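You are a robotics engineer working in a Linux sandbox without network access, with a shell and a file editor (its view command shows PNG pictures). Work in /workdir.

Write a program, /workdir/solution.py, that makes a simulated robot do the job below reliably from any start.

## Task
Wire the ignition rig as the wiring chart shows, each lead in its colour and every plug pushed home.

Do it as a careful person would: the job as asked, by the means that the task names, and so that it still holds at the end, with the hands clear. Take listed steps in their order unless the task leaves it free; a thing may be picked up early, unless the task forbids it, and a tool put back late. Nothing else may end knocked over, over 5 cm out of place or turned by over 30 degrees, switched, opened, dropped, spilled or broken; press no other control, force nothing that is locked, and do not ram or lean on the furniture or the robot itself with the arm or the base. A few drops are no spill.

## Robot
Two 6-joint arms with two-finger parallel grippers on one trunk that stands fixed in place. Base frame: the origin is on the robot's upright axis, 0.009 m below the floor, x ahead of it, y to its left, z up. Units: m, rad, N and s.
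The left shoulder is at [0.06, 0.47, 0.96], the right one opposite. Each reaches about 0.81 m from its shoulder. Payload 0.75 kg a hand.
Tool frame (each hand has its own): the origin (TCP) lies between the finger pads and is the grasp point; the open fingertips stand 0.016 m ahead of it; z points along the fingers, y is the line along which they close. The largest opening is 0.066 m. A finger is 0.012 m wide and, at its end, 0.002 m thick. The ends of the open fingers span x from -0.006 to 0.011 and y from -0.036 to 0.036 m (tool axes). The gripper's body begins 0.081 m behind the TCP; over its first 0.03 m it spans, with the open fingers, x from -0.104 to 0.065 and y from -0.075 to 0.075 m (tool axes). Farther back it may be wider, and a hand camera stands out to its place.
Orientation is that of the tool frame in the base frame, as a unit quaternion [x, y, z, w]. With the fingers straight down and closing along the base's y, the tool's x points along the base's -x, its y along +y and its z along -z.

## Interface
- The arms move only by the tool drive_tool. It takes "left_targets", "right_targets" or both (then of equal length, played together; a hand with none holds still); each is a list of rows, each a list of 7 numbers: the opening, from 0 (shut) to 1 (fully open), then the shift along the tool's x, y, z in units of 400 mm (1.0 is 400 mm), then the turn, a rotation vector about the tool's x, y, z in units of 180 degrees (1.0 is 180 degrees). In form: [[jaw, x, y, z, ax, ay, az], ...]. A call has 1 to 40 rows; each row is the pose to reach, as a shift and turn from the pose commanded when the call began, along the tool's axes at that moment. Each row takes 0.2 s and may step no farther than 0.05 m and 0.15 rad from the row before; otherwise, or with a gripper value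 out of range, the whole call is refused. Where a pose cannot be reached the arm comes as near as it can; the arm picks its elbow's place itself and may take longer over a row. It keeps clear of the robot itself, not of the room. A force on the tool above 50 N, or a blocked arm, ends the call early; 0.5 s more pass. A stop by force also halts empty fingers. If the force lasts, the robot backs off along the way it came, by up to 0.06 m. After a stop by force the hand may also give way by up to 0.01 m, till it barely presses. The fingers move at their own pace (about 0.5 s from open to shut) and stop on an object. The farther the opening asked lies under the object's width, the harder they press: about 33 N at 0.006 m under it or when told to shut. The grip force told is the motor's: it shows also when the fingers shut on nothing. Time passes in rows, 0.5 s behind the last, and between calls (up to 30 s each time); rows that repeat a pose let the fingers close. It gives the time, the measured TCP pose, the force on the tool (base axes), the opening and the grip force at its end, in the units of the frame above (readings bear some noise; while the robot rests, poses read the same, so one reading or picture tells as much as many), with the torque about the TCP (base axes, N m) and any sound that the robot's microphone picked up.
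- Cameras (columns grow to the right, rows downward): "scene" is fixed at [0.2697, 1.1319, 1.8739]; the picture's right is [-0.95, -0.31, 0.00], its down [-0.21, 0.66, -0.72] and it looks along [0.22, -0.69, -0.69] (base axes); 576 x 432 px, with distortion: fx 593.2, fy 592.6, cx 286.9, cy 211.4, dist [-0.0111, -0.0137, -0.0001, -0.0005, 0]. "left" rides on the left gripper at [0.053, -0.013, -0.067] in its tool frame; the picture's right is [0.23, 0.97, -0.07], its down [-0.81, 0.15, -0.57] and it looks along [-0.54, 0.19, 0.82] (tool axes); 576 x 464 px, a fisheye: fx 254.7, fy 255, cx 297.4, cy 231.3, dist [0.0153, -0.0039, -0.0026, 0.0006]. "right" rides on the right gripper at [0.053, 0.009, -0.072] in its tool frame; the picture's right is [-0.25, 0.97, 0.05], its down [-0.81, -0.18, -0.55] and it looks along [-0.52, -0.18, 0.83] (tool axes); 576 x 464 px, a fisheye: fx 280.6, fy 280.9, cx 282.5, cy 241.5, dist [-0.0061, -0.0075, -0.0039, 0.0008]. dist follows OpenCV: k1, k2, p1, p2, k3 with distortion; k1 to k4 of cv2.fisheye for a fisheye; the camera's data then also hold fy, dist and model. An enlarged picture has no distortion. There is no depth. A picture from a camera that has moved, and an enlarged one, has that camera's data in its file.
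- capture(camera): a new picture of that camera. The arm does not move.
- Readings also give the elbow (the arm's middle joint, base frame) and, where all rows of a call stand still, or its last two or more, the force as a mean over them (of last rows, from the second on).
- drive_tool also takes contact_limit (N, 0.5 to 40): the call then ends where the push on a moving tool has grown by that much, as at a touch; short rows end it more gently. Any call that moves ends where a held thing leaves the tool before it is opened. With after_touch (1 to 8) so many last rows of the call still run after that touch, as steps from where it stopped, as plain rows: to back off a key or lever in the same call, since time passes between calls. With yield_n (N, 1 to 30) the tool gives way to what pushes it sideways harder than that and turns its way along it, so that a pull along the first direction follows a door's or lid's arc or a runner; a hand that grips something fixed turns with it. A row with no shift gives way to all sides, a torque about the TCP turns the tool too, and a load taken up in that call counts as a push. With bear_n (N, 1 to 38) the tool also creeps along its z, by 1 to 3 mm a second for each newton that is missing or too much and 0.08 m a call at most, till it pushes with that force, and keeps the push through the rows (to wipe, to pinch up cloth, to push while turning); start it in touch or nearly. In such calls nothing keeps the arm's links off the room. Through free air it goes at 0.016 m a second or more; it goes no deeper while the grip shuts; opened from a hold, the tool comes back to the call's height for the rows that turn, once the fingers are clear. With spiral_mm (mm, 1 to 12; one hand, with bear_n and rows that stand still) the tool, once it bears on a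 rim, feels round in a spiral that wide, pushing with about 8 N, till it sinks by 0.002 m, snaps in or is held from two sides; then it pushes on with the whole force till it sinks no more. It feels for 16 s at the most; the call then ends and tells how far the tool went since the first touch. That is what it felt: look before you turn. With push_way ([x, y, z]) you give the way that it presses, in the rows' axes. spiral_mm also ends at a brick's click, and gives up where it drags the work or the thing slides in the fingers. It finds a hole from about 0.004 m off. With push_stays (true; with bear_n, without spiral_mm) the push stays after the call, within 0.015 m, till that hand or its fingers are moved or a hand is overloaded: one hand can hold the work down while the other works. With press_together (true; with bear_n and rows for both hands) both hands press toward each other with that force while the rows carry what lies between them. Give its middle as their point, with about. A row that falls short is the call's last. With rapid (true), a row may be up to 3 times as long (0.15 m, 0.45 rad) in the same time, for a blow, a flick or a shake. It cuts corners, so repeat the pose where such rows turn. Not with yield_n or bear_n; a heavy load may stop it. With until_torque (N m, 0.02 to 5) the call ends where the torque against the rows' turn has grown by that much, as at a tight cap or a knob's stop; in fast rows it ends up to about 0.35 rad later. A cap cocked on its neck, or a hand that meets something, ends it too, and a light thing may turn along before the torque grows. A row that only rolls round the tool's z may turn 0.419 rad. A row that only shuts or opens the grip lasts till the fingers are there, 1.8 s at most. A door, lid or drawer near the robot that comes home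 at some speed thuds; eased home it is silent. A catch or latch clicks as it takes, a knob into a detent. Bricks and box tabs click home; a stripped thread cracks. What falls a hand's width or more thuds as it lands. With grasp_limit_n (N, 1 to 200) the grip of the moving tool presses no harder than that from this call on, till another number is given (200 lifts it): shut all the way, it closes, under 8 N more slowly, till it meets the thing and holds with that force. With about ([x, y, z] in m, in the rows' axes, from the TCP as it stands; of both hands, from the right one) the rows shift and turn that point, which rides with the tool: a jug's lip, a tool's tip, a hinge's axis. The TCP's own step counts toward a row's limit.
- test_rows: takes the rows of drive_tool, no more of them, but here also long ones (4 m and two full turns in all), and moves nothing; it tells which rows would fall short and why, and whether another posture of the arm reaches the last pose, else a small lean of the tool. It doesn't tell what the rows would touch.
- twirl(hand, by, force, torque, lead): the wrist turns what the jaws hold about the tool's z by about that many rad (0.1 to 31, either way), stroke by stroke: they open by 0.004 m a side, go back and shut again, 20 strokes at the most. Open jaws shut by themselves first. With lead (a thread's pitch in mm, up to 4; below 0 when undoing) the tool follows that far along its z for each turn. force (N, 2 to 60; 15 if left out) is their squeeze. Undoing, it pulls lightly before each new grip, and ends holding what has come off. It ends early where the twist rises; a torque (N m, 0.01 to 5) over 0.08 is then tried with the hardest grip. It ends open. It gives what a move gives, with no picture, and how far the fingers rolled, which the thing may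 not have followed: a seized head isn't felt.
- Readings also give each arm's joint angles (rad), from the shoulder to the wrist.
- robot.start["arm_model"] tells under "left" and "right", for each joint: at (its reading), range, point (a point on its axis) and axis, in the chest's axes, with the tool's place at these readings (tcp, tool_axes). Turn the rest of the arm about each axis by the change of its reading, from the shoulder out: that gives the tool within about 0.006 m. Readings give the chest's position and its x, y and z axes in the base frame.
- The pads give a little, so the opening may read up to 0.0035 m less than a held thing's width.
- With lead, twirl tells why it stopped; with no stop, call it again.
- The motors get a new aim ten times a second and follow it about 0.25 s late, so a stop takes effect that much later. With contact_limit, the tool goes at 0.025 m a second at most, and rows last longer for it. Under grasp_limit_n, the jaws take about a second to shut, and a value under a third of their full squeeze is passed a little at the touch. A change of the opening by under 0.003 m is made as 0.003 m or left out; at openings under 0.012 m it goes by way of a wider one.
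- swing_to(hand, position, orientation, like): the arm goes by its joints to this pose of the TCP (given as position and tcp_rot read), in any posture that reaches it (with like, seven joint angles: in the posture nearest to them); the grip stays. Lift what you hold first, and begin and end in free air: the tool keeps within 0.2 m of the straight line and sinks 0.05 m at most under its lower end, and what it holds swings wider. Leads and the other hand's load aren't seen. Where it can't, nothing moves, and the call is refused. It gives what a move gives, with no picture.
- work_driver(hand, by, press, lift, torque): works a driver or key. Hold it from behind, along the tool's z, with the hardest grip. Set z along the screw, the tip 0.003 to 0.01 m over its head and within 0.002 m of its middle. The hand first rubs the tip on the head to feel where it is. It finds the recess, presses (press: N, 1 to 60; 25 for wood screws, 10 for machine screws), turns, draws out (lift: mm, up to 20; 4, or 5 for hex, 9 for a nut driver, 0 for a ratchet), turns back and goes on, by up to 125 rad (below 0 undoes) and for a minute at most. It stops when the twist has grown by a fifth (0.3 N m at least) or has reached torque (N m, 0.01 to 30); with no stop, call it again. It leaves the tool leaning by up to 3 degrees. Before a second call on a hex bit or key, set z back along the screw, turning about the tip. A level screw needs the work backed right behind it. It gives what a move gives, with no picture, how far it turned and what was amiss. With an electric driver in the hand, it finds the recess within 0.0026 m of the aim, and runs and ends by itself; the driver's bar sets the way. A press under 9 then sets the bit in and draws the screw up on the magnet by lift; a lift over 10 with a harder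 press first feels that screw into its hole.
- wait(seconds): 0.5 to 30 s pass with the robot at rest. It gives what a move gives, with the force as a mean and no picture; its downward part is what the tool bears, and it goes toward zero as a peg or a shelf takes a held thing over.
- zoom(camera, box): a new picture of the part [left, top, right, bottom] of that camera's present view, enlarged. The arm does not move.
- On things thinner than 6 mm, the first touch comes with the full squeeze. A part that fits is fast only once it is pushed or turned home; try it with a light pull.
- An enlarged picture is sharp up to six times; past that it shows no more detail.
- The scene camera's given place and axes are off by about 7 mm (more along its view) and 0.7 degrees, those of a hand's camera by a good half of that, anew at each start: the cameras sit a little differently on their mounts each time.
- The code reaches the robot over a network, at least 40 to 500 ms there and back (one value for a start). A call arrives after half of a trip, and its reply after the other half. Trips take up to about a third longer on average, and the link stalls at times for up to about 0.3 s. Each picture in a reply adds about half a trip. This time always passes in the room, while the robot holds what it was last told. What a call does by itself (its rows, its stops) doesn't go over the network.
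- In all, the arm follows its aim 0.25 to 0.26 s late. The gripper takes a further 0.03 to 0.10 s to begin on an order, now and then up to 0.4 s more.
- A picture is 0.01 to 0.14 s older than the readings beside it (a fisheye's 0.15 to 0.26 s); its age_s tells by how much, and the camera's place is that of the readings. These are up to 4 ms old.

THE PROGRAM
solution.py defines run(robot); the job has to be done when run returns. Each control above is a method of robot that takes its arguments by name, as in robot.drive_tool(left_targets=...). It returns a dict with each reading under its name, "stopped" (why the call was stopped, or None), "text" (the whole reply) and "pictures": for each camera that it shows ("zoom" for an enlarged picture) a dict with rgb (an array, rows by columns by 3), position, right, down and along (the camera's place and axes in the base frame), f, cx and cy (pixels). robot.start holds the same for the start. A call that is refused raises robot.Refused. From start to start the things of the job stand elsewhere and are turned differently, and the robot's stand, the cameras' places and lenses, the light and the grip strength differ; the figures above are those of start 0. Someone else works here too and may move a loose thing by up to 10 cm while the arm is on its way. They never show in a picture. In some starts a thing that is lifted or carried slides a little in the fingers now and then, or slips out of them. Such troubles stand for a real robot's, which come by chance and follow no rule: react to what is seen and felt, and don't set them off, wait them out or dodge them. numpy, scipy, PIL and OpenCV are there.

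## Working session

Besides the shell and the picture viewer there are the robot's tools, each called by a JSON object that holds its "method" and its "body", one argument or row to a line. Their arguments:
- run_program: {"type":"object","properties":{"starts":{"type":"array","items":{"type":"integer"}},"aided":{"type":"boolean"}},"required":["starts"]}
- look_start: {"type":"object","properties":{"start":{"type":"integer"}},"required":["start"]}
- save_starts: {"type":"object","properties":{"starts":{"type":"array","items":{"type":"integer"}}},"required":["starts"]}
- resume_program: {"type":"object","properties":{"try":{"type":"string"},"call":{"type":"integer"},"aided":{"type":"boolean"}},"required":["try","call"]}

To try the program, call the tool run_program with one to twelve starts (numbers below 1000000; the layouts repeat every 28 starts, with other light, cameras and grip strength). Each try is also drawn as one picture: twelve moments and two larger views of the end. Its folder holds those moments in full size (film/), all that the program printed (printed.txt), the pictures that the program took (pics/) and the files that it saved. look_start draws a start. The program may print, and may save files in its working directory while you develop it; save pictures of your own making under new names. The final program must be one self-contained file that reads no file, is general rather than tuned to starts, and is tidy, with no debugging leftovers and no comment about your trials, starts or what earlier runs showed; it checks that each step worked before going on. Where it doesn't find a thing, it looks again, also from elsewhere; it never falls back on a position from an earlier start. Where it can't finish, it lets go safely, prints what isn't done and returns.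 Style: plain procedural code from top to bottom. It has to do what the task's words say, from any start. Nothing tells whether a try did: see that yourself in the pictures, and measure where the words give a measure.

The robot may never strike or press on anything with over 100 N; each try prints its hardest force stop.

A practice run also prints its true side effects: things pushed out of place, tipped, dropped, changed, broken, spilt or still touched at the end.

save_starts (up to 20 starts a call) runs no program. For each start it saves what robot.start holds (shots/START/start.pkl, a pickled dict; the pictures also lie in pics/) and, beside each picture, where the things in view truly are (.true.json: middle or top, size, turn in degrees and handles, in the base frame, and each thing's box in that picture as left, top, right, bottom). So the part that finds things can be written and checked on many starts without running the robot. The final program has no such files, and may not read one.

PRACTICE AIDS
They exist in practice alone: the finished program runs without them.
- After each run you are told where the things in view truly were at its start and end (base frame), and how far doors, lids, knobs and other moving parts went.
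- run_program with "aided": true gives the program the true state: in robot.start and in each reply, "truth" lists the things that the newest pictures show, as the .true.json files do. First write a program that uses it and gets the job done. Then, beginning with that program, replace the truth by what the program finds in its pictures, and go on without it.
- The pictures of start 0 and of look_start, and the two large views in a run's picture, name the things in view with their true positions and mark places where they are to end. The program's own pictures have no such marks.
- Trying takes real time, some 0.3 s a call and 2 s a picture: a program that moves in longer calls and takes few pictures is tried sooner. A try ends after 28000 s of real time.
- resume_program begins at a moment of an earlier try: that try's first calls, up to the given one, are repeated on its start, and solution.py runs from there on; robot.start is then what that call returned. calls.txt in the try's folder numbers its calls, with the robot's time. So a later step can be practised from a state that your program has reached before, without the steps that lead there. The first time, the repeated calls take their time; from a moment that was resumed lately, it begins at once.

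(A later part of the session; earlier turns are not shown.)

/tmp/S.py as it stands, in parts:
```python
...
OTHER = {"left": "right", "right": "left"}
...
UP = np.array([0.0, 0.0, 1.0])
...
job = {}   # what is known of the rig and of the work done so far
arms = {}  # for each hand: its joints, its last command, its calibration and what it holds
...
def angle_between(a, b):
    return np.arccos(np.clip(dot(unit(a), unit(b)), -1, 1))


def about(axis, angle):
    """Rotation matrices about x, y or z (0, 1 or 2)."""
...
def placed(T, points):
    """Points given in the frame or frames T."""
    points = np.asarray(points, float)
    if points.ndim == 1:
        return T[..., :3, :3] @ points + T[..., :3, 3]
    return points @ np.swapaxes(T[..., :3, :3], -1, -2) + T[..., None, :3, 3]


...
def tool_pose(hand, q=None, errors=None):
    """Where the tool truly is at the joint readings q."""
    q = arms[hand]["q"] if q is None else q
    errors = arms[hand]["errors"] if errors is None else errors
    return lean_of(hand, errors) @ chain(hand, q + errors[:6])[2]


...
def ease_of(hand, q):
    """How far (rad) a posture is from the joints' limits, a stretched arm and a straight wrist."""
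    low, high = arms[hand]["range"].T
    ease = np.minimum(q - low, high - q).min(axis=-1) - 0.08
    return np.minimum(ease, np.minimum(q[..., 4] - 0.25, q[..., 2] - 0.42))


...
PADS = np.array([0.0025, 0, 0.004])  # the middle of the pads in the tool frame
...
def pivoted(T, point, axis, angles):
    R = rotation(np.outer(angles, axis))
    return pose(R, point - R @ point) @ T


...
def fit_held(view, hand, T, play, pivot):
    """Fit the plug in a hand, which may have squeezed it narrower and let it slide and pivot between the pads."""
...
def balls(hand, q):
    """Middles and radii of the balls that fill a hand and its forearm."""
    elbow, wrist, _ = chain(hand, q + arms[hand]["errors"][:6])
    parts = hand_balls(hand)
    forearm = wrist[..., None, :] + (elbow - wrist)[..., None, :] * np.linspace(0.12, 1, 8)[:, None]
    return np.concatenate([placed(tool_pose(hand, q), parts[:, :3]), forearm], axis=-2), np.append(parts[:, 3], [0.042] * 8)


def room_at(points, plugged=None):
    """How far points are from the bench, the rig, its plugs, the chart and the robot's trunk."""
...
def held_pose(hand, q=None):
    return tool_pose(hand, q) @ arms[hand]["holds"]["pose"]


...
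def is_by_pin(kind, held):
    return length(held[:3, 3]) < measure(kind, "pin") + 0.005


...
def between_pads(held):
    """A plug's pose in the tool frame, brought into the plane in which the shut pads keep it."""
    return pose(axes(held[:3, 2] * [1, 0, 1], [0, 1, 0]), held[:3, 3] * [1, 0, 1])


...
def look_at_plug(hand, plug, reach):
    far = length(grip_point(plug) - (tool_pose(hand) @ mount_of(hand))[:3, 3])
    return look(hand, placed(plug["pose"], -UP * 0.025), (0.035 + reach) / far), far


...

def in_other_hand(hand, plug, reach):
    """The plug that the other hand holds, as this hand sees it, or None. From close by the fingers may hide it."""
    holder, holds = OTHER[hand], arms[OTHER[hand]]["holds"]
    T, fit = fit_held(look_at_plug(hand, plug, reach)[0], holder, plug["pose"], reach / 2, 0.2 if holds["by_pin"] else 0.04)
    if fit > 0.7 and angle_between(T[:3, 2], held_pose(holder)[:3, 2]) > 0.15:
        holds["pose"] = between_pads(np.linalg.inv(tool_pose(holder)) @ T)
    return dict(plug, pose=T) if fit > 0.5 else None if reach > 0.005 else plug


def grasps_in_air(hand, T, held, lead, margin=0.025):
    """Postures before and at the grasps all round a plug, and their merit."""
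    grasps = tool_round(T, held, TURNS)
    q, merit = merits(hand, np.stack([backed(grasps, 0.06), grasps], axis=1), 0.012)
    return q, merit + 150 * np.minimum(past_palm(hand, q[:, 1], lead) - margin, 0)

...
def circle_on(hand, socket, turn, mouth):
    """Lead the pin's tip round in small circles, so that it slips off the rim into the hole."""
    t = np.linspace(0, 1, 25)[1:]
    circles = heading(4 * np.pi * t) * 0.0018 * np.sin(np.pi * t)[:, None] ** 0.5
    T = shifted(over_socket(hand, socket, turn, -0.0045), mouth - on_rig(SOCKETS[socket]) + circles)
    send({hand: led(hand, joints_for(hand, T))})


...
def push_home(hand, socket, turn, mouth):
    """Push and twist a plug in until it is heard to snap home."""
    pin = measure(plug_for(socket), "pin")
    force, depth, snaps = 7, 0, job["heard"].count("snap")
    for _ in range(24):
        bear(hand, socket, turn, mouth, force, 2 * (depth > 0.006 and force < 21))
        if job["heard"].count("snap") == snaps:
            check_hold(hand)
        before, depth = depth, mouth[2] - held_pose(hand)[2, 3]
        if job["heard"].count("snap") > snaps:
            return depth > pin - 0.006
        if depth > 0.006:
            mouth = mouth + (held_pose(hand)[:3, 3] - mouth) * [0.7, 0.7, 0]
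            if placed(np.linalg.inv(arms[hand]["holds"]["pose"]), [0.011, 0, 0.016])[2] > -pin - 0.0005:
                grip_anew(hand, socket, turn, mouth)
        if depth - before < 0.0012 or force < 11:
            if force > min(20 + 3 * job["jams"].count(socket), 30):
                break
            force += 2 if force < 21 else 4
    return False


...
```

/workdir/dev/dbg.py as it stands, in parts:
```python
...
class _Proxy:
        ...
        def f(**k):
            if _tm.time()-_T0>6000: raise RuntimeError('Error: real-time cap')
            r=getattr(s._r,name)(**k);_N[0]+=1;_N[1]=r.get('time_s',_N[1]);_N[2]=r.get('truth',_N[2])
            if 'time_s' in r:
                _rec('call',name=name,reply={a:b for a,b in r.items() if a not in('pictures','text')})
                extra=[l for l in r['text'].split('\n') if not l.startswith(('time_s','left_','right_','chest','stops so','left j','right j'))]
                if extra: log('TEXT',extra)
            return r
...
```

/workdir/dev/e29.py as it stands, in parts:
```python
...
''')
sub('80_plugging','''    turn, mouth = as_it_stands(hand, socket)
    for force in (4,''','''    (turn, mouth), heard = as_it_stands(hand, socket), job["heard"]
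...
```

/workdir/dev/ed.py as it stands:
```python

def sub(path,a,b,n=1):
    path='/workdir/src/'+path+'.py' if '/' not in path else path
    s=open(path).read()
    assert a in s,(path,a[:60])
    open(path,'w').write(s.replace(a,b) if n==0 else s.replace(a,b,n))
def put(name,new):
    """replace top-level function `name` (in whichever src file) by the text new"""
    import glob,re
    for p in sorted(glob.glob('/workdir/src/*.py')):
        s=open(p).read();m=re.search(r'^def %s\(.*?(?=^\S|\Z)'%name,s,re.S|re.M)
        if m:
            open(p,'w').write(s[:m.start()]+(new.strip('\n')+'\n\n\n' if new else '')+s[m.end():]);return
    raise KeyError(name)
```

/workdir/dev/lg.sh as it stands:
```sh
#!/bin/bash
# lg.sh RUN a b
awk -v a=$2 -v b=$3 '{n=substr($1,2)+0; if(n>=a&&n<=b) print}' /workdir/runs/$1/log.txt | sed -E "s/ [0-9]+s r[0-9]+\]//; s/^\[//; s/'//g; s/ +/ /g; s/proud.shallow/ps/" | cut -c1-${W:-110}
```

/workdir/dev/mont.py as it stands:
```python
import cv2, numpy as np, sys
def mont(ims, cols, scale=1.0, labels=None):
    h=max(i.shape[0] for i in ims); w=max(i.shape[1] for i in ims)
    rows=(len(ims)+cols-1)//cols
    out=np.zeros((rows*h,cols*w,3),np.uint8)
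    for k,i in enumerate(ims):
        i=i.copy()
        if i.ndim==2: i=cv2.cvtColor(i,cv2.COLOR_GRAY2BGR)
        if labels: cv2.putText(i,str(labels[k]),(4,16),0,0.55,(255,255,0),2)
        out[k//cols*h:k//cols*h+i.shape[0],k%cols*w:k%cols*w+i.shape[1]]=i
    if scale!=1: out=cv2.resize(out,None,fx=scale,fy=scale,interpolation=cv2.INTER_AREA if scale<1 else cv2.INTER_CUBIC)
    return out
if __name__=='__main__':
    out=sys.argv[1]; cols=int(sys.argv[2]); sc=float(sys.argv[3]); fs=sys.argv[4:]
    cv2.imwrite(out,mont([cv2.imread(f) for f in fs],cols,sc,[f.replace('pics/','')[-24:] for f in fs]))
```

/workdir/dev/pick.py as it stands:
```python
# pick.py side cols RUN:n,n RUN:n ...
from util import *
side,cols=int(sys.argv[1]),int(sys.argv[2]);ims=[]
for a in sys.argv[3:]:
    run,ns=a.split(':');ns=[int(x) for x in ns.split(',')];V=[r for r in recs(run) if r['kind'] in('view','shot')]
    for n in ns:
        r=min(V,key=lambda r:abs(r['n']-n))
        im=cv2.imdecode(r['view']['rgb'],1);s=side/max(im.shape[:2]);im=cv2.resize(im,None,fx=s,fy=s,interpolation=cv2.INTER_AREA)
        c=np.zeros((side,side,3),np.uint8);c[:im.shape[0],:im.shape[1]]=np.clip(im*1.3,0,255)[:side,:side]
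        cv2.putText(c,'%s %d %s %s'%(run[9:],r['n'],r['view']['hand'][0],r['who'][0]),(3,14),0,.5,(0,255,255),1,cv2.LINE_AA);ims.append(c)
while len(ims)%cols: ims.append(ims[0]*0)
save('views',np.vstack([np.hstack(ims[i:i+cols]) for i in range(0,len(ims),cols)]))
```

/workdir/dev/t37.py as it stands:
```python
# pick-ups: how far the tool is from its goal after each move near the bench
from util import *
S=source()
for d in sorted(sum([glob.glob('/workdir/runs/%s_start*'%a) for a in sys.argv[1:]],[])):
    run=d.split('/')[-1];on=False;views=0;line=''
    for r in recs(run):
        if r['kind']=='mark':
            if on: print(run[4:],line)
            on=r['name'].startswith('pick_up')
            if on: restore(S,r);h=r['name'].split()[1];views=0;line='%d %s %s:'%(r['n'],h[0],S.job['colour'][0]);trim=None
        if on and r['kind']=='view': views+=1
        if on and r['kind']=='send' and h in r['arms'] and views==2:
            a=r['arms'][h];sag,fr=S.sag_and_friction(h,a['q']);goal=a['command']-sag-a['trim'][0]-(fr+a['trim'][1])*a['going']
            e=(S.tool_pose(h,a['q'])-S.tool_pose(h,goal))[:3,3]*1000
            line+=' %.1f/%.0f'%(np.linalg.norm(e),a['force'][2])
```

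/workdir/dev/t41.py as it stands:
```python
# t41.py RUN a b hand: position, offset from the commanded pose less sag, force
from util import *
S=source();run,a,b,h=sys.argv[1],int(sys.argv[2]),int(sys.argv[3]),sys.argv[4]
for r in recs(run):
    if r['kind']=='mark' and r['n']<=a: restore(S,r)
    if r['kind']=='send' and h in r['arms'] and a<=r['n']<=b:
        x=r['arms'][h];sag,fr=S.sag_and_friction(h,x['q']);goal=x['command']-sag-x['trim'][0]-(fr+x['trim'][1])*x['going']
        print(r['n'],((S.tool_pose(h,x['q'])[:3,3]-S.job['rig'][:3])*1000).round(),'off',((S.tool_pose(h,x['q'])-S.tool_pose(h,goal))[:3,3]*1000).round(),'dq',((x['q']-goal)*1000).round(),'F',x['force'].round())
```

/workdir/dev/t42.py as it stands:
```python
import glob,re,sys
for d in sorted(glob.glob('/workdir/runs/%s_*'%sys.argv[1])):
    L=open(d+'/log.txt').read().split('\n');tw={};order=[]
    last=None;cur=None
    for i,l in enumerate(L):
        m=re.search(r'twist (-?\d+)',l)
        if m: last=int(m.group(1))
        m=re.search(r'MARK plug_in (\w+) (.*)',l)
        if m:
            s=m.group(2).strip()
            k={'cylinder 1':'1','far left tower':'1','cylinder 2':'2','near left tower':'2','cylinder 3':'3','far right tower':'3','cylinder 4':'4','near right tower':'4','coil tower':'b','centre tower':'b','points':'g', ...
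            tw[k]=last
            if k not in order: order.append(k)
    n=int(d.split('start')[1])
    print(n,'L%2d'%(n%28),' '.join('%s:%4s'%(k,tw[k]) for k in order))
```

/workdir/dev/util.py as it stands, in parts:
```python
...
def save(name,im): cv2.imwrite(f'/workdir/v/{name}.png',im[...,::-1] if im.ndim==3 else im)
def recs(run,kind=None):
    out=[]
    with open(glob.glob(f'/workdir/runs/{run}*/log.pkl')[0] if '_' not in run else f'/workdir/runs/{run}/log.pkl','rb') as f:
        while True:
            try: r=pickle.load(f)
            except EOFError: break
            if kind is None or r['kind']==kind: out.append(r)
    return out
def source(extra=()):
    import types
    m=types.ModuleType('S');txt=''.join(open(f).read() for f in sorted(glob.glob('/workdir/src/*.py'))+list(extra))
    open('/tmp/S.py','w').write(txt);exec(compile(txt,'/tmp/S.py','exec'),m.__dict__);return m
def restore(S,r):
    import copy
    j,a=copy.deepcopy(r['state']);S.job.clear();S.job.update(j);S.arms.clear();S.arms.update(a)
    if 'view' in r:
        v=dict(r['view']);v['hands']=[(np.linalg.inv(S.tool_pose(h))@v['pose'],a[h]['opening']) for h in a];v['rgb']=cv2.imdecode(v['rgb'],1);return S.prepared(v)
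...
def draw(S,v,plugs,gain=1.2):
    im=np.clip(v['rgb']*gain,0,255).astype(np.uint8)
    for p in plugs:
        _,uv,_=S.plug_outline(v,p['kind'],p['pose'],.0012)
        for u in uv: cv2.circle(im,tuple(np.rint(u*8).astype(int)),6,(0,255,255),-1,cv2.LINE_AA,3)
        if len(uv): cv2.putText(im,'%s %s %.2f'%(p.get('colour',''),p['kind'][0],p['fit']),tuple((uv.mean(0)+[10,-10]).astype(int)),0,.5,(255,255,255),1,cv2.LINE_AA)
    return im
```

```bash
cd /workdir; cat dev/sum.sh; N=9 W=150 dev/sum.sh 030; python3 dev/t42.py 030
```

```text
#!/bin/bash
# summary of a batch: sum.sh NNN
for d in /workdir/runs/$1_start*; do f=$d/log.txt
echo "== ${d##*start}: snaps $(grep -c snap $f) $(grep -E 'INSPECTED' $f | sed -E 's/.*INSPECTED//' | tr '\n' ' ') $(grep END $f | sed -E 's/ r[0-9]+\] END/]/')"
grep -E "TROUBLE|Error|lay_down|take_seated|draw_out|TEXT" $f | grep -Ev "heard: snap|TEXT ..stopped" | sed -E "s/ r[0-9]+\]/]/; s/'next_step', //; s/'//g; s/TROUBLE //; s/the arm was stopped: stopped in row /STOP /; s/the force on the tool passed its limit at//; s/.the readings are from after the stop.; the commanded pose is now the measured one//" | cut -c1-${W:-150} | head -${N:-12}
done
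== 196: snaps 14  14 set()  [879 2082s] real 2786 cpu 197
[451 1085s] the plug does not go home in the cylinder 3 [plug_in, seat]
[456 1094s] MARK draw_out right cylinder 3
[491 1150s] the plug does not go home in the cylinder 3 [plug_in, seat]
[496 1159s] MARK draw_out right cylinder 3
[543 1265s] MARK lay_down right
== 197: snaps 14  14 set()  [887 1798s] real 2643 cpu 195
[407 877s] the left arm fell short [follow, move]
== 198: snaps 14  14 set()  [1031 2185s] real 2998 cpu 313
[192 416s] something keeps the fingers from a plug [pick_up]
[219 460s] something keeps the fingers from a plug [pick_up]
[248 515s] a plug could not be gripped deeply enough [pick_up]
[274 572s] MARK lay_down left
== 199: snaps 14  14 set()  [847 1923s] real 2738 cpu 240
[384 912s] MARK lay_down right
== 200: snaps 14  14 set()  [942 2342s] real 3227 cpu 267
[99 304s] the hanging plug is not seen [take_hanging, see_hanging]
== 201: snaps 14  14 set()  [775 1608s] real 2298 cpu 176
== 202: snaps 14  14 set()  [787 1922s] real 2521 cpu 181
== 203: snaps 14  14 set()  [817 1948s] real 2682 cpu 181
== 213: snaps 15  14 set()  [1231 3030s] real 4332 cpu 637
[568 1192s] the right hand does not see the plug that it is to take [hand_over, take]
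[580 1234s] the right hand does not see the plug that it is to take [hand_over, take]
[592 1274s] the right hand does not see the plug that it is to take [hand_over, take]
[604 1316s] the right hand does not see the plug that it is to take [hand_over, take]
[616 1359s] the right hand does not see the plug that it is to take [hand_over, take]
[630 1405s] the right hand does not see the plug that it is to take [hand_over, take]
[642 1449s] the right hand does not see the plug that it is to take [hand_over, take]
[647 1467s] MARK lay_down left
[653 1497s] MARK take_seated right near right tower
== 218: snaps 14  14 set()  [1043 2433s] real 3462 cpu 291
[294 750s] a plug has left the left hand [pick_up, hold_up, travel_to_best, follow, move, send, send]
[612 1460s] MARK lay_down left
== 220: snaps 14  14 set()  [829 2085s] real 2708 cpu 195
== 222: snaps 14  14 set()  [908 1970s] real 2803 cpu 253
[61 140s] MARK lay_down left
[324 736s] MARK lay_down left
196 L 0 2: -62 1:-149 b: -10 3:  58 4:   1 y:  12 g: -69
197 L 1 3: -46 1:  99 2:-115 b:  55 4:  28 y: -73 g:  11
198 L 2 2: 117 1:-347 b: -18 3: -46 4:  27 y:  32 g:  20
199 L 3 3:  24 1:  62 b: 171 4: -75 2: -15 y: -41 g:  -2
200 L 4 3: -10 1: 119 b: 129 2: -30 4:  74 y: -59 g: -29
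201 L 5 2:-210 1:-112 b:  33 3: -38 4: -32 y:  31 g:  63
202 L 6 2: -12 1:  65 b:  18 3: -52 4: -45 y: -38 g: -37
203 L 7 2:  92 1: -10 b:  29 3: -76 4: -18 y:  82 g: -17
213 L17 2:-100 1:-178 b: -24 3: -46 4:  43 y: 115 g: -74
218 L22 3:  44 1:  78 b:   0 4:  74 2:  21 y: -56 g:  18
220 L24 2: -97 1: -71 b:  -7 3:   2 4: -41 y:  77 g:  24
222 L26 1:  11 b:  49 2: -30 3: -17 4: -50 g:  39 y:  37
```

```bash
cd /workdir/dev; W=110 ./lg.sh 030_start196 418 530 | grep -v "hold \|steer" | cut -c1-90 | head -60; python3 pick.py 400 4 030_start196:420,445,465,505 030_start213:560,566,578,640
```

```text
426 twist 65
426 MARK plug_in right cylinder 3
429 mouth -0.6 -1.6 -0.5 6 True
432 MARK push_home right cylinder 3
433 bear 7 -> -0.1 -0.0 -3.1 F 0.1 0.2 10.9 tilt -0.1 0.2
435 bear 9 -> -0.1 -0.4 -3.6 F 5.0 0.8 15.6 tilt -0.4 0.1
437 bear 11 -> -0.3 -0.4 -4.0 F -6.9 -3.8 15.7 tilt -0.2 0.3
439 bear 13 -> 0.1 -0.2 -4.3 F -1.0 -1.2 17.7 tilt 0.0 0.5
441 bear 15 -> -0.2 -0.1 -5.1 F -4.7 -3.7 19.1 tilt -0.1 0.3
443 bear 17 -> 0.0 -0.4 -5.8 F -5.4 -3.2 19.5 tilt 0.1 0.1
445 bear 19 -> -0.2 -0.4 -7.0 F 8.7 2.2 24.8 tilt 0.1 -0.0
447 bear 21 -> -0.1 -0.0 -7.8 F 4.6 2.1 26.5 tilt 0.2 -0.1
450 bear 0 -> 0.6 -0.1 -0.8 F -0.6 -0.9 0.0 tilt 0.2 -0.0
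451 TROUBLE the plug does not go home in the cylinder 3 [next_step, plug_in, seat]
451 MARK recover 
456 MARK draw_out right cylinder 3
457 bear -4 -> -0.0 -0.2 -8.7 F 14.9 6.4 -2.5 tilt -0.1 -0.3
458 bear -7 -> -0.5 -0.3 -8.3 F 16.5 7.1 -4.7 tilt -0.4 -0.2
459 bear -9 -> -0.5 -0.3 -7.5 F 18.9 7.5 -5.0 tilt -0.5 -0.3
460 bear -11 -> -0.3 -0.2 -6.7 F 21.6 8.4 -5.2 tilt -0.3 0.2
461 bear -11 -> 13.5 3.8 30.4 F 16.0 7.0 0.0 tilt 3.1 2.5
464 twist 63
464 MARK plug_in right cylinder 3
467 mouth -0.4 -1.7 -0.2 5 True
470 MARK push_home right cylinder 3
471 bear 7 -> 0.5 -0.2 -3.0 F -2.9 -1.4 11.9 tilt -0.3 0.5
473 bear 9 -> 0.7 -0.3 -3.6 F 3.7 0.7 15.8 tilt -0.3 0.2
475 bear 11 -> 0.4 -0.4 -4.1 F -6.3 -3.9 15.9 tilt -0.1 0.3
477 bear 13 -> 0.6 -0.5 -4.6 F 2.2 -0.4 19.4 tilt 0.1 0.4
479 bear 15 -> 0.5 -0.5 -5.0 F 1.0 0.0 19.4 tilt 0.0 0.3
481 bear 17 -> 0.6 -0.3 -5.8 F -10.3 -5.7 21.5 tilt 0.1 0.2
483 bear 19 -> 0.7 -0.1 -6.7 F -6.9 -3.9 22.8 tilt 0.2 0.1
485 bear 21 -> 0.4 -0.3 -7.7 F -3.6 -1.8 26.4 tilt 0.4 -0.1
487 bear 25 -> -0.2 0.3 -8.6 F -13.7 -6.7 29.7 tilt 0.2 -0.2
490 bear 0 -> 0.2 -0.3 -1.1 F -10.3 -5.0 -0.5 tilt 0.0 -0.2
491 TROUBLE the plug does not go home in the cylinder 3 [next_step, plug_in, seat]
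491 MARK recover 
496 MARK draw_out right cylinder 3
497 bear -4 -> 9.4 0.1 7.0 F 15.9 5.5 1.0 tilt 1.7 1.1
500 twist 58
500 MARK plug_in right cylinder 3
503 mouth -0.0 -1.6 -0.2 5 True
506 MARK push_home right cylinder 3
507 bear 7 -> -0.0 0.2 -2.7 F -2.8 -2.7 12.4 tilt -0.1 0.4
509 bear 9 -> -0.6 -0.4 -3.2 F -0.1 -2.0 14.5 tilt -0.5 0.0
511 bear 11 -> -1.1 -0.1 -10.3 F 4.9 2.3 12.9 tilt -0.5 0.0
513 bear 11 -> -0.6 -0.4 -19.4 F 10.2 3.8 12.0 tilt -0.2 -0.4
515 bear 11 -> -0.3 0.2 -22.4 F 6.9 2.3 15.2 tilt 0.1 0.1
517 bear 11 -> -0.1 0.2 -25.7 F 6.6 2.8 15.5 tilt -0.0 0.2
519 TEXT [heard: snap]
519 bear 11 -> 0.1 0.1 -27.3 F 6.8 1.8 16.7 tilt 0.1 0.1
521 bear 0 -> -0.1 -0.1 -0.0 F 4.1 2.2 0.0 tilt 0.1 0.0
525 MARK wire red
525 MARK find_plug 
527 rig [ 0.5908 -0.0241 0.7487 -0.2418 1.0005]
530 seen [(red, short, 0.97), (red, short, 0.63)]
530 MARK pick_up right
```

View /workdir/v/views.png

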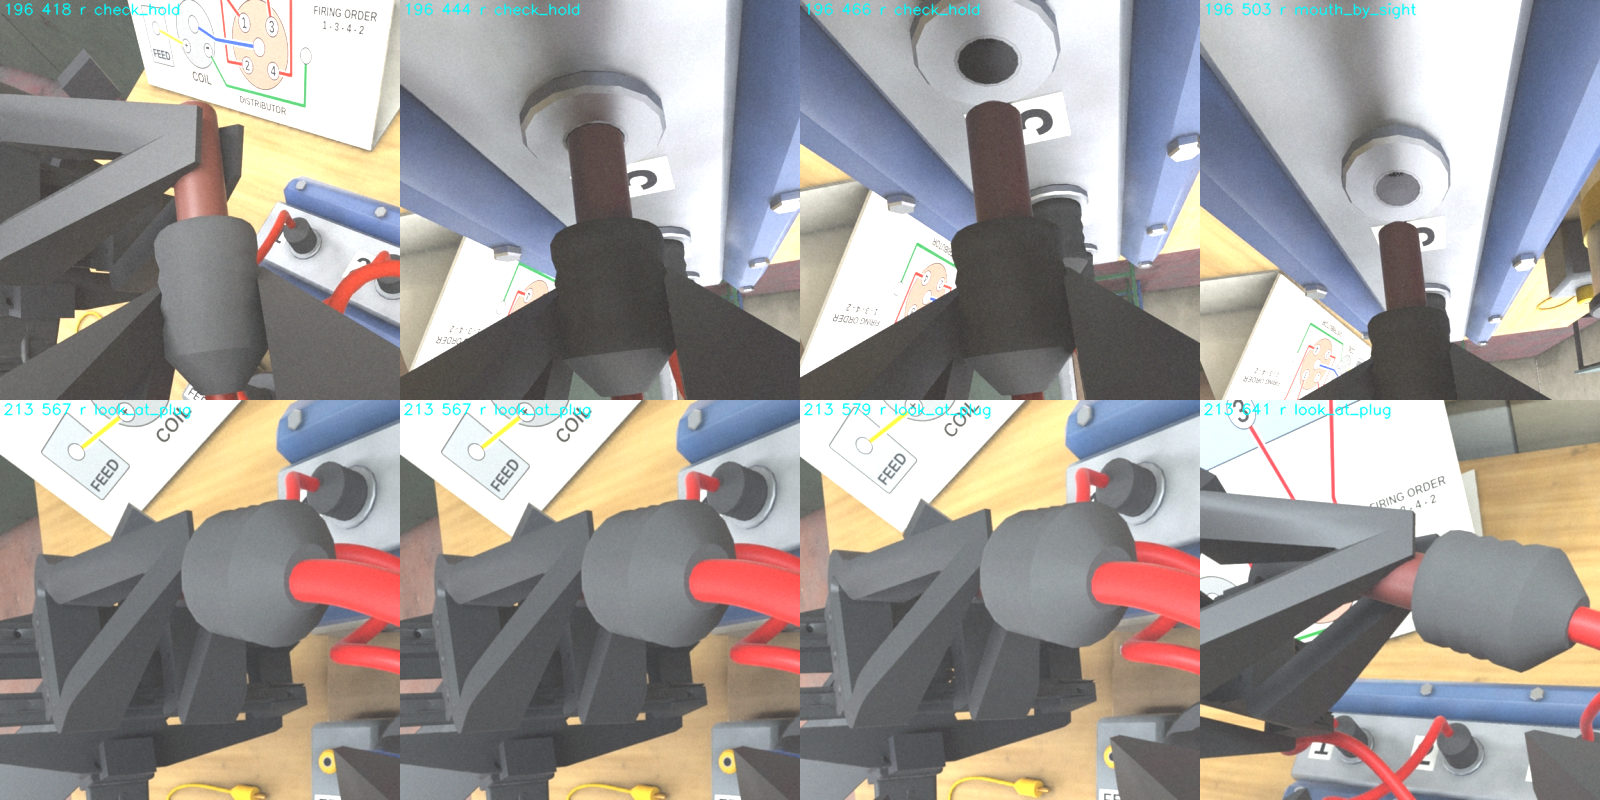

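```bash
cd /workdir/dev; sed -n '239,280p' ../src/50_plugs.py; W=110 ./lg.sh 030_start213 535 582 | cut -c1-130 | head -30
```

```text
def pivoted(T, point, axis, angles):
    R = rotation(np.outer(angles, axis))
    return pose(R, point - R @ point) @ T


def best_fit(views, kind, starts, spread, reach):
    """Fit a plug from one start after another, the expected pose first, until it fits well."""
    best = starts[0], 0.0
    for start in starts:
        for view in views:
            T, fit = fit_plug(view, kind, start, spread, reach, starts[0])
            if fit > 0.4:
                T, fit = fit_plug(view, kind, T, spread, 0.001, starts[0])
            miss = gap(starts[0], T)
            fit -= 0.003 * miss @ np.linalg.solve(spread, miss)
            if fit > best[1]:
                best = T, fit
        if best[1] > 0.78:
            break
    return best


def fit_free(view, kind, T, reach):
    """Fit a plug that nothing holds, from several leans and distances, which one view tells least well."""
    middle = placed(T, -UP * 0.025)
    sight = unit(middle - view["pose"][:3, 3])
    starts = [shifted(leaning, sight * farther) for farther in (0, -0.6 * reach, 0.6 * reach)
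              for leaning in pivoted(T, middle, unit(np.cross(T[:3, 2], sight)), (0, -0.12, 0.12))]
    return best_fit([view], kind, starts, spread_of(T, reach, 0.2), reach)


def fit_held(view, hand, T, play, pivot):
    """Fit the plug in a hand, which may have squeezed it narrower and let it slide and pivot between the pads."""
    tool = tool_pose(hand)
    squeezed = dict(view, pose=tool @ np.diag([1, 1 / 0.94, 1, 1]) @ np.linalg.inv(tool) @ view["pose"])
    starts = pivoted(T, placed(tool, PADS), tool[:3, 1], pivot * np.array([0, -0.6, 0.6, -1.2, 1.2, -2, 2]))
    spread = spread_of(np.linalg.inv(tool) @ T, play, (0.03, pivot, 0.03))
    return best_fit([squeezed, view], arms[hand]["holds"]["kind"], starts, spread, 1.5 * np.max(play))


535 rest [0.2024 0.0487 0.9131] [-0.48 0.15 -0.86]
538 hold right 0.93 31.6 0.4 18.3 phi 64.9 short open 15.0 bite 13.8 ps 17.6 0.6
538 MARK bring_both right near right tower
540 twist -51
540 MARK plug_in right near right tower
541 steer 8.0 -> -2.1 -1.2 6.9 F -4.1 -5.6 1.4
542 hold right 0.97 31.8 0.4 18.0 phi 65.3 short open 16.0 bite 14.0 ps 17.7 0.5
543 mouth 0.5 0.5 0.4 4 True
544 steer 6.0 -> 0.7 -1.7 5.8 F -3.4 -6.8 1.4
545 steer 3.5 -> 0.4 0.2 3.7 F -1.2 -5.6 1.9
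546 steer -3.0 -> -0.4 0.9 -2.7 F 0.3 0.1 2.0
546 MARK push_home right near right tower
547 bear 7 -> -0.6 -0.8 -6.4 F 2.0 -0.2 7.5 tilt -0.2 -0.1
548 hold right 0.94 31.3 0.3 18.9 phi 63.5 short open 16.2 bite 14.1 ps 17.7 0.5
549 bear 9 -> -0.8 -0.4 -13.2 F 5.8 1.5 5.0 tilt -0.8 -0.2
550 hold right 0.93 30.7 0.3 19.8 phi 61.8 short open 16.2 bite 14.0 ps 17.6 0.6
551 TEXT [heard: snap]
551 bear 11 -> 0.1 -0.4 -16.0 F 4.3 0.7 9.8 tilt -0.1 0.1
553 bear 0 -> -0.1 0.4 -0.0 F -1.6 -1.1 -1.2 tilt -0.1 -0.1
557 MARK hand_over right
562 hold left 13.9 0.0 5.1 phi 103.6 long open 9.9 bite 9.9 ps -17.9 3.8
567 other [0.39] None
568 TROUBLE the right hand does not see the plug that it is to take [next_step, hand_over, take]
568 MARK recover 
573 hold left 13.9 0.0 5.1 phi 103.6 long open 9.9 bite 9.9 ps -17.9 3.8
573 MARK hand_over right
574 hold left 13.9 0.0 5.1 phi 103.6 long open 9.9 bite 9.9 ps -17.9 3.8
579 other [0.27] None
580 TROUBLE the right hand does not see the plug that it is to take [next_step, hand_over, take]
580 MARK recover 
```

```bash
cd /workdir/dev; cat > t47.py <<'E'
from util import *
S=source();ims=[]
for r in recs('030_start213','view'):
    if 550<r['n']<645 and 'in_other_hand' in r['who']:
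        v=restore(S,r);h=S.OTHER[v['hand']];T0=S.held_pose(h);o=[];best=None
        tool=S.tool_pose(h)
        for a in np.arange(-1.2,1.21,.4):
            T1=S.pivoted(T0,S.placed(tool,S.PADS),tool[:3,1],[a])[0]
            T,fit=S.fit_held(v,h,T1,.006,.2);H=np.linalg.inv(tool)@T
            o.append('%.1f:%.2f(%.0f)'%(a,fit,np.degrees(np.arctan2(H[0,2],H[2,2]))))
            if not best or fit>best['fit']: best=dict(kind=S.arms[h]['holds']['kind'],pose=T,fit=fit)
        H=S.arms[h]['holds']['pose'];print(r['n'],h,'phi %.0f'%np.degrees(np.arctan2(H[0,2],H[2,2])),*o)
        ims.append(cv2.resize(draw(S,v,[best]),(300,300),interpolation=cv2.INTER_AREA))
while len(ims)%5: ims.append(ims[0]*0)
save('views',np.vstack([np.hstack(ims[i:i+5]) for i in range(0,len(ims),5)]))
E
python3 t47.py
```

```text
567 left phi 104 -1.2:0.41(28) -0.8:0.40(82) -0.4:0.42(82) 0.0:0.40(82) 0.4:0.38(154) 0.8:0.44(155) 1.2:0.49(156)
579 left phi 104 -1.2:0.36(30) -0.8:0.35(31) -0.4:0.29(78) 0.0:0.27(94) 0.4:0.45(155) 0.8:0.48(155) 1.2:0.57(156)
591 left phi 104 -1.2:0.40(31) -0.8:0.39(32) -0.4:0.28(83) 0.0:0.27(84) 0.4:0.38(154) 0.8:0.38(154) 1.2:0.42(167)
603 left phi 104 -1.2:0.37(14) -0.8:0.34(83) -0.4:0.36(83) 0.0:0.35(83) 0.4:0.42(155) 0.8:0.47(155) 1.2:0.67(156)
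615 left phi 104 -1.2:0.38(32) -0.8:0.37(33) -0.4:0.38(82) 0.0:0.35(82) 0.4:0.38(154) 0.8:0.69(156) 1.2:0.70(156)
629 left phi 104 -1.2:0.43(23) -0.8:0.38(40) -0.4:0.33(106) 0.0:0.34(106) 0.4:0.44(153) 0.8:0.47(153) 1.2:0.55(154)
641 left phi 104 -1.2:0.42(24) -0.8:0.35(40) -0.4:0.35(87) 0.0:0.35(89) 0.4:0.44(152) 0.8:0.48(153) 1.2:0.84(155)
```

View /workdir/v/views.png

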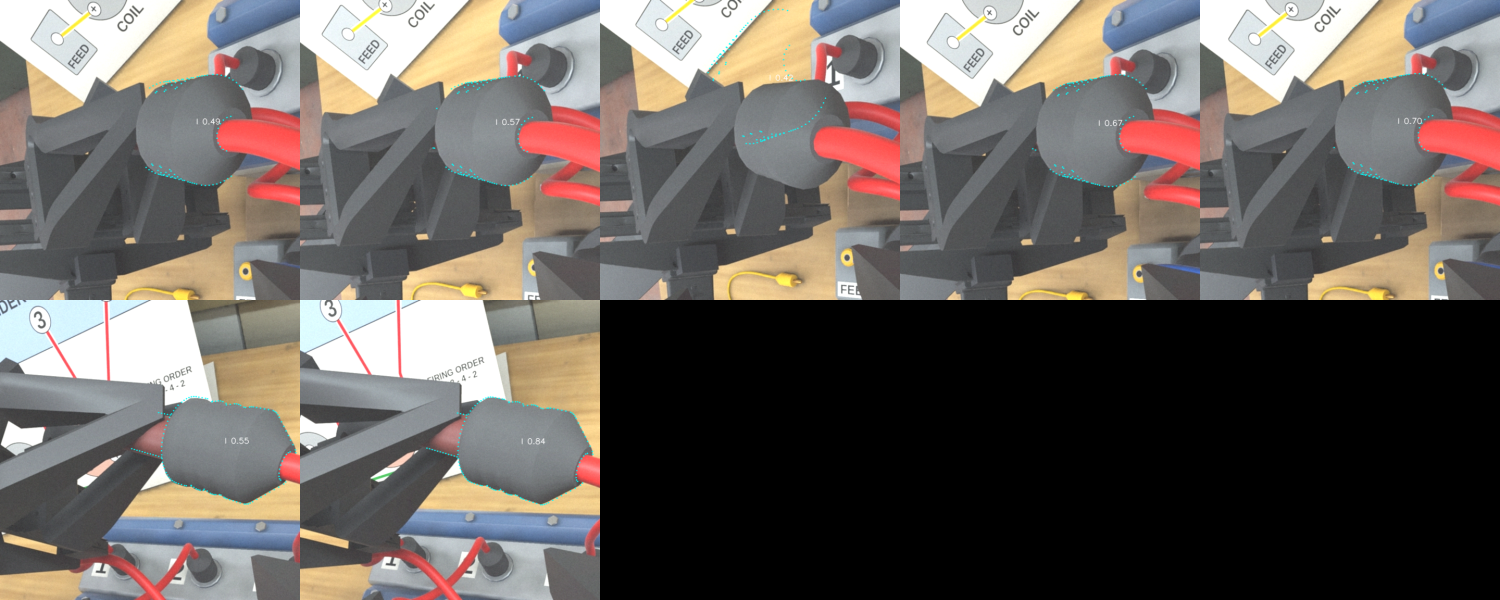

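```bash
cd /workdir/dev; cat > t47.py <<'E'
from util import *
S=source();ims=[]
for r in recs('030_start213','view'):
    if 550<r['n']<645 and 'in_other_hand' in r['who']:
        v=restore(S,r);h=S.OTHER[v['hand']];T0=S.held_pose(h);o=[];best=None
        tool=S.tool_pose(h)
        for a in (-.8,.8):
          for play,pv in ((.006,.2),(.008,.3),(.011,.3)):
            T1=S.pivoted(T0,S.placed(tool,[0.0025,0,.008]),tool[:3,1],[a])[0]
            T,fit=S.fit_held(v,h,T1,play,pv);H=np.linalg.inv(tool)@T
            o.append('%.1f:%.2f(%.0f %s)'%(a,fit,np.degrees(np.arctan2(H[0,2],H[2,2])),(H[:3,3]*1e3).round().astype(int) if a>0 else ''))
        print(r['n'],*o)
E
python3 t47.py
```

```text
567 -0.8:0.39(82 ) -0.8:0.39(82 ) -0.8:0.39(82 ) 0.8:0.68(157 [ 4 -3 -7]) 0.8:0.35(171 [ 6  2 -6]) 0.8:0.38(153 [ 6  0 -5])
579 -0.8:0.31(34 ) -0.8:0.43(27 ) -0.8:0.27(21 ) 0.8:0.47(155 [ 5  0 -6]) 0.8:0.47(155 [ 5  0 -6]) 0.8:0.37(170 [ 6  7 -6])
591 -0.8:0.27(32 ) -0.8:0.36(21 ) -0.8:0.29(41 ) 0.8:0.52(156 [ 3 -2 -4]) 0.8:0.37(-179 [12  3 -1]) 0.8:0.35(152 [ 7 -1 -4])
603 -0.8:0.34(83 ) -0.8:0.30(79 ) -0.8:0.28(79 ) 0.8:0.68(156 [ 4 -3 -6]) 0.8:0.37(179 [14  1 -5]) 0.8:0.34(153 [ 6  0 -4])
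615 -0.8:0.35(82 ) -0.8:0.37(82 ) -0.8:0.37(82 ) 0.8:0.68(156 [ 4 -3 -7]) 0.8:0.36(-180 [15  0 -6]) 0.8:0.36(153 [ 6  1 -5])
629 -0.8:0.37(39 ) -0.8:0.40(23 ) -0.8:0.41(22 ) 0.8:0.92(155 [ 4 -4 -6]) 0.8:0.39(160 [-1  0 -4]) 0.8:0.38(-177 [13 -5  1])
641 -0.8:0.32(57 ) -0.8:0.37(38 ) -0.8:0.37(92 ) 0.8:0.92(155 [ 4 -4 -6]) 0.8:0.36(159 [-1  1 -4]) 0.8:0.38(160 [-1  0 -5])
```

```bash
cd /workdir/dev; python3 - <<'E'
from ed import *
put('in_other_hand','''
def in_other_hand(hand, plug, reach):
    """The plug that the other hand holds, as this hand sees it, or None. From close by the fingers may hide it."""
    holder, holds, tool = OTHER[hand], arms[OTHER[hand]]["holds"], tool_pose(OTHER[hand])
    view = look_at_plug(hand, plug, reach)[0]
    T, fit = fit_held(view, holder, plug["pose"], reach / 2, 0.2 if holds["by_pin"] else 0.04)
    seen = dict(plug, pose=T) if fit > 0.5 else None if reach > 0.005 else plug
    if not seen and holds["by_pin"]:  # its lead may have swung it far round, which calls for a new plan
        starts = pivoted(plug["pose"], placed(tool, PADS + UP * 0.004), tool[:3, 1], (-0.7, 0.7, 0.85, 1))
        T, fit = max((fit_held(view, holder, start, reach / 2, 0.2) for start in starts), key=lambda result: result[1])
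    if fit > (0.7 if seen else 0.6) and angle_between(T[:3, 2], held_pose(holder)[:3, 2]) > 0.15:
        holds["pose"] = between_pads(np.linalg.inv(tool) @ T)
    return seen
''')
sub('80_plugging','''        if depth > 0.006:
            mouth = mouth +''','''        if depth < 0.006 and 10 < force < 16:
            circle_on(hand, socket, turn, mouth)
        if depth > 0.006:
            mouth = mouth +''')
E
cat > t47.py <<'E'
from util import *
S=source()
for r in recs('030_start213','view'):
    if 550<r['n']<645 and 'in_other_hand' in r['who']:
        v=restore(S,r);h=S.OTHER[v['hand']];S.look=lambda *a:v
        o=S.in_other_hand(v['hand'],dict(kind='long',pose=S.held_pose(h)),.012);H=S.arms[h]['holds']['pose']
        print(r['n'],o,'%.0f'%np.degrees(np.arctan2(H[0,2],H[2,2])),H[:3,3],S.is_by_pin('long',H))
E
python3 t47.py; W=110 ./lg.sh 030_start198 165 280 | cut -c1-130 | head -40;  python3 pick.py 400 4 030_start198:183,187,191,215 030_start218:285,289,291,294
```

```text
567 None 157 [ 0.0041 -0.     -0.0067] True
579 None 156 [ 0.0042 -0.     -0.0068] True
591 None 156 [ 0.004  -0.     -0.0064] True
603 None 156 [ 0.0041 -0.     -0.0065] True
615 None 156 [ 0.0044 -0.     -0.0066] True
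629 None 155 [ 0.0042 -0.     -0.0058] True
641 None 155 [ 0.0042 -0.     -0.0061] True
169 MARK wire red
169 MARK find_plug 
171 rig [ 0.5969 -0.0867 0.7471 -0.1967 0.9954]
174 seen [(red, short, 0.92), (red, long, 0.84)]
174 MARK pick_up left
188 RELAX left 3.8 -0.3 17.4
192 TROUBLE something keeps the fingers from a plug [next_step, pick_up]
192 MARK recover 
199 MARK find_plug 
201 rig [ 0.5969 -0.0867 0.7471 -0.1967 0.9954]
204 seen [(red, short, 0.94), (red, long, 0.87)]
204 MARK pick_up left
215 RELAX left -2.9 0.9 16.8
219 TROUBLE something keeps the fingers from a plug [next_step, pick_up]
219 MARK recover 
226 MARK find_plug 
228 rig [ 0.5969 -0.0867 0.7471 -0.1967 0.9954]
231 seen [(red, short, 0.89), (red, long, 0.82)]
231 MARK pick_up left
246 hold left 0.72 -24.3 2.1 28.1 phi -75.5 short open 15.0 bite -2.8 ps 17.9 16.5
248 TROUBLE a plug could not be gripped deeply enough [next_step, pick_up]
248 MARK recover 
255 MARK find_plug 
257 rig [ 0.5969 -0.0867 0.7471 -0.1967 0.9954]
260 seen [(red, short, 0.91), (red, long, 0.88)]
260 MARK pick_up left
271 hold left 0.89 -25.7 0.0 14.9 phi -89.0 short open 15.8 bite 1.7 ps 14.2 10.4
272 MARK hold_up left
274 hold left 0.95 -25.6 -0.2 14.9 phi -88.8 short open 15.8 bite 1.8 ps 14.2 10.3
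274 MARK lay_down left
274 MARK hold_up left
280 MARK find_plug 
```

View /workdir/v/views.png

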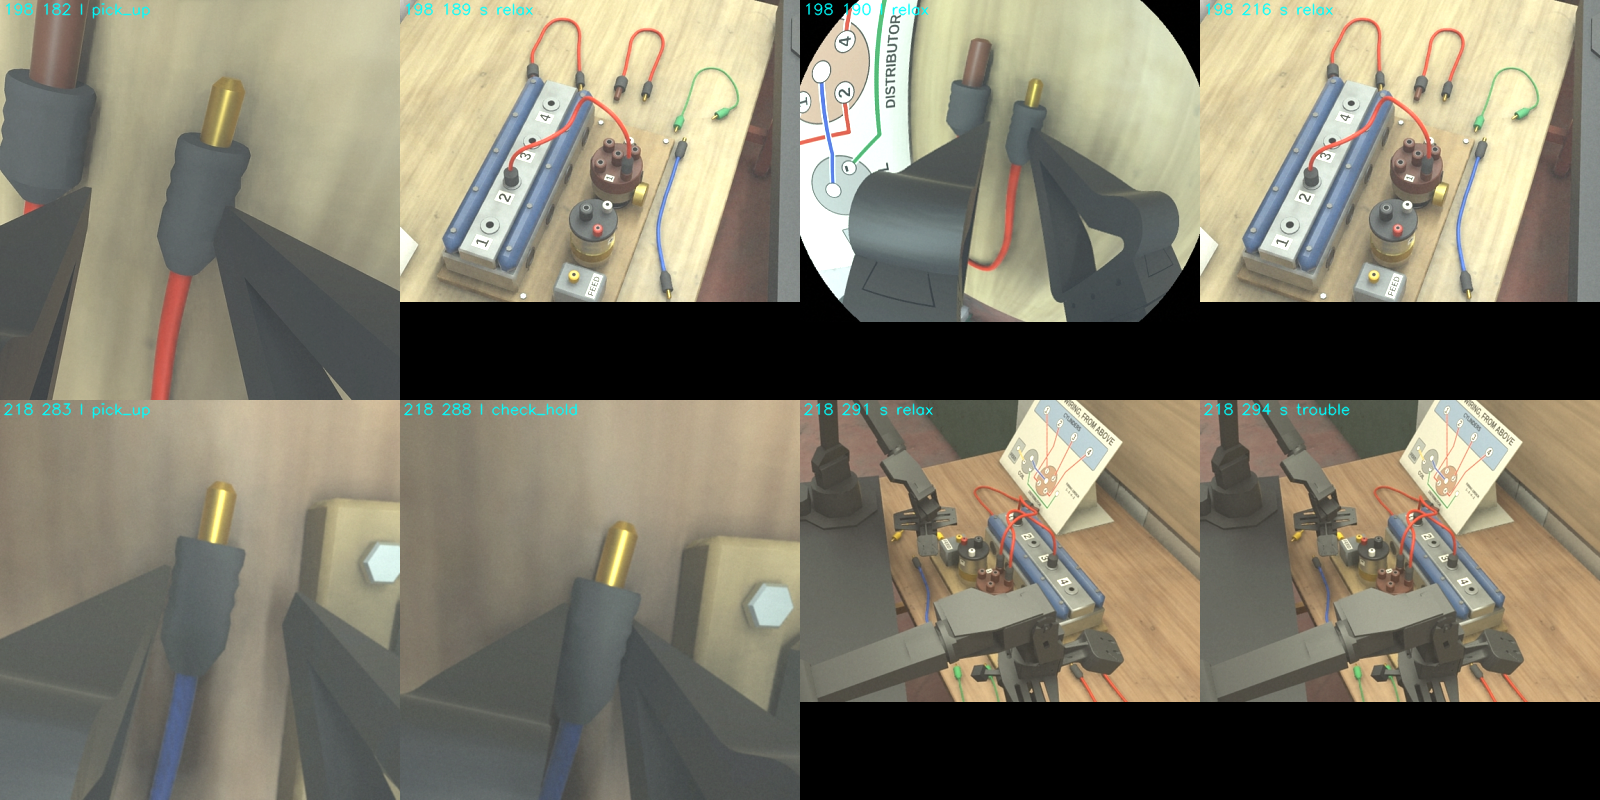

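```bash
cd /workdir/dev; W=140 ./lg.sh 030_start218 270 296 | cut -c1-160; python3 t41.py 030_start198 180 190 left | cut -c1-160; python3 - <<'E'
from util import *
S=source()
R=recs('030_start198')
r=[r for r in R if r['kind']=='mark' and r['n']==192][0];restore(S,r)
m,rad=S.balls('left',S.arms['left']['q']);room=S.room_at(m)-rad
loc=(m-S.job['rig'][:3])@S.about(2,S.job['rig'][3])
ch=0.11-loc[:,0]+.25*loc[:,2]-rad
for k in np.argsort(ch)[:4]: print(k,loc[k],rad[k],ch[k])
print('tool',(S.tool_pose('left')[:3,3]-S.job['rig'][:3])@S.about(2,S.job['rig'][3]),S.arms['left']['q'],S.ease_of('left',S.arms['left']['q']),'lowest',(loc[:,2]-rad).min())
E
python3 t37.py 030 | tail -5 | cut -c1-200
```

```text
271 MARK wire blue
271 MARK find_plug 
273 rig [0.5493 0.1761 0.737 0.2484 1.0426]
276 seen [(blue, short, 0.87), (green, bullet, 0.78), (blue, short, 0.76), (yellow, bullet, 0.75)]
276 MARK pick_up left
288 hold left 0.88 29.8 1.8 22.9 phi 66.5 short open 15.9 bite 7.9 ps 17.7 6.5
289 MARK hold_up left
290 TEXT [stopped in row 6 (left hand): the held thing left the tool; the commanded pose is now the measured one]
290 RELAX left -1.6 1.2 0.7
294 TROUBLE a plug has left the left hand [next_step, pick_up, hold_up, travel_to_best, follow, move, send, send]
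294 MARK recover 
180 [ 87. 336.  40.] off [-1.  0. -2.] dq [-1.  4. -1.  4.  7.  1.] F [-2.  1.  3.]
181 [ 88. 336.  43.] off [-0.  0. -0.] dq [ 0. -1.  3. -5. -2.  1.] F [ 9. -1. -4.]
183 [ 96. 334.  38.] off [ 7. -2. 15.] dq [ -0. -15. -13.  -4.  -6.  -1.] F [-15.   5.  11.]
184 [ 93. 335.  35.] off [ 4. -1. 12.] dq [ -1. -17.  -2.   2.  -3.  -1.] F [-3.  1. 14.]
185 [ 93. 335.  35.] off [ 4. -1. 12.] dq [ -1. -17.  -2.   3.  -3.  -1.] F [-4.  4. 16.]
186 [ 91. 335.  33.] off [ 1. -0.  4.] dq [-0. -7.  3.  4. -2. -1.] F [-3.  1. 15.]
187 [ 96. 333.  35.] off [ 6. -2. 15.] dq [ -0. -16. -13.  -1.   2.   1.] F [-15.   4.  15.]
188 [ 96. 333.  35.] off [ 6. -2. 15.] dq [ -1. -18.  -4.   8. -10.  -7.] F [ 4. -0. 17.]
20 [0.0473 0.3471 0.0291] 0.0025 0.06745781971938478
21 [0.0468 0.3406 0.0298] 0.0025 0.06815066451272422
22 [0.0463 0.3342 0.0304] 0.0025 0.06884350930606355
23 [0.0439 0.3512 0.0371] 0.0035 0.07184800547545382
tool [0.0295 0.3451 0.0353] [0.3034 1.0453 0.8992 0.098  0.6911 1.5643] 0.0964311299197967 lowest 0.014286515207253605
start222 335 l r: 1.2/2 2.4/1 1.9/-5 2.2/-0 3.2/-4
start222 438 r r: 1.3/3 1.1/3 1.7/-5 0.7/-0
start222 568 r r: 1.0/5 1.2/3 0.6/-1 0.5/1
start222 699 r g: 2.2/4 3.3/4 1.3/0 0.9/-0 1.1/3 0.7/5
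start222 796 l y: 0.9/4 1.5/3 0.6/-6 0.4/1
```

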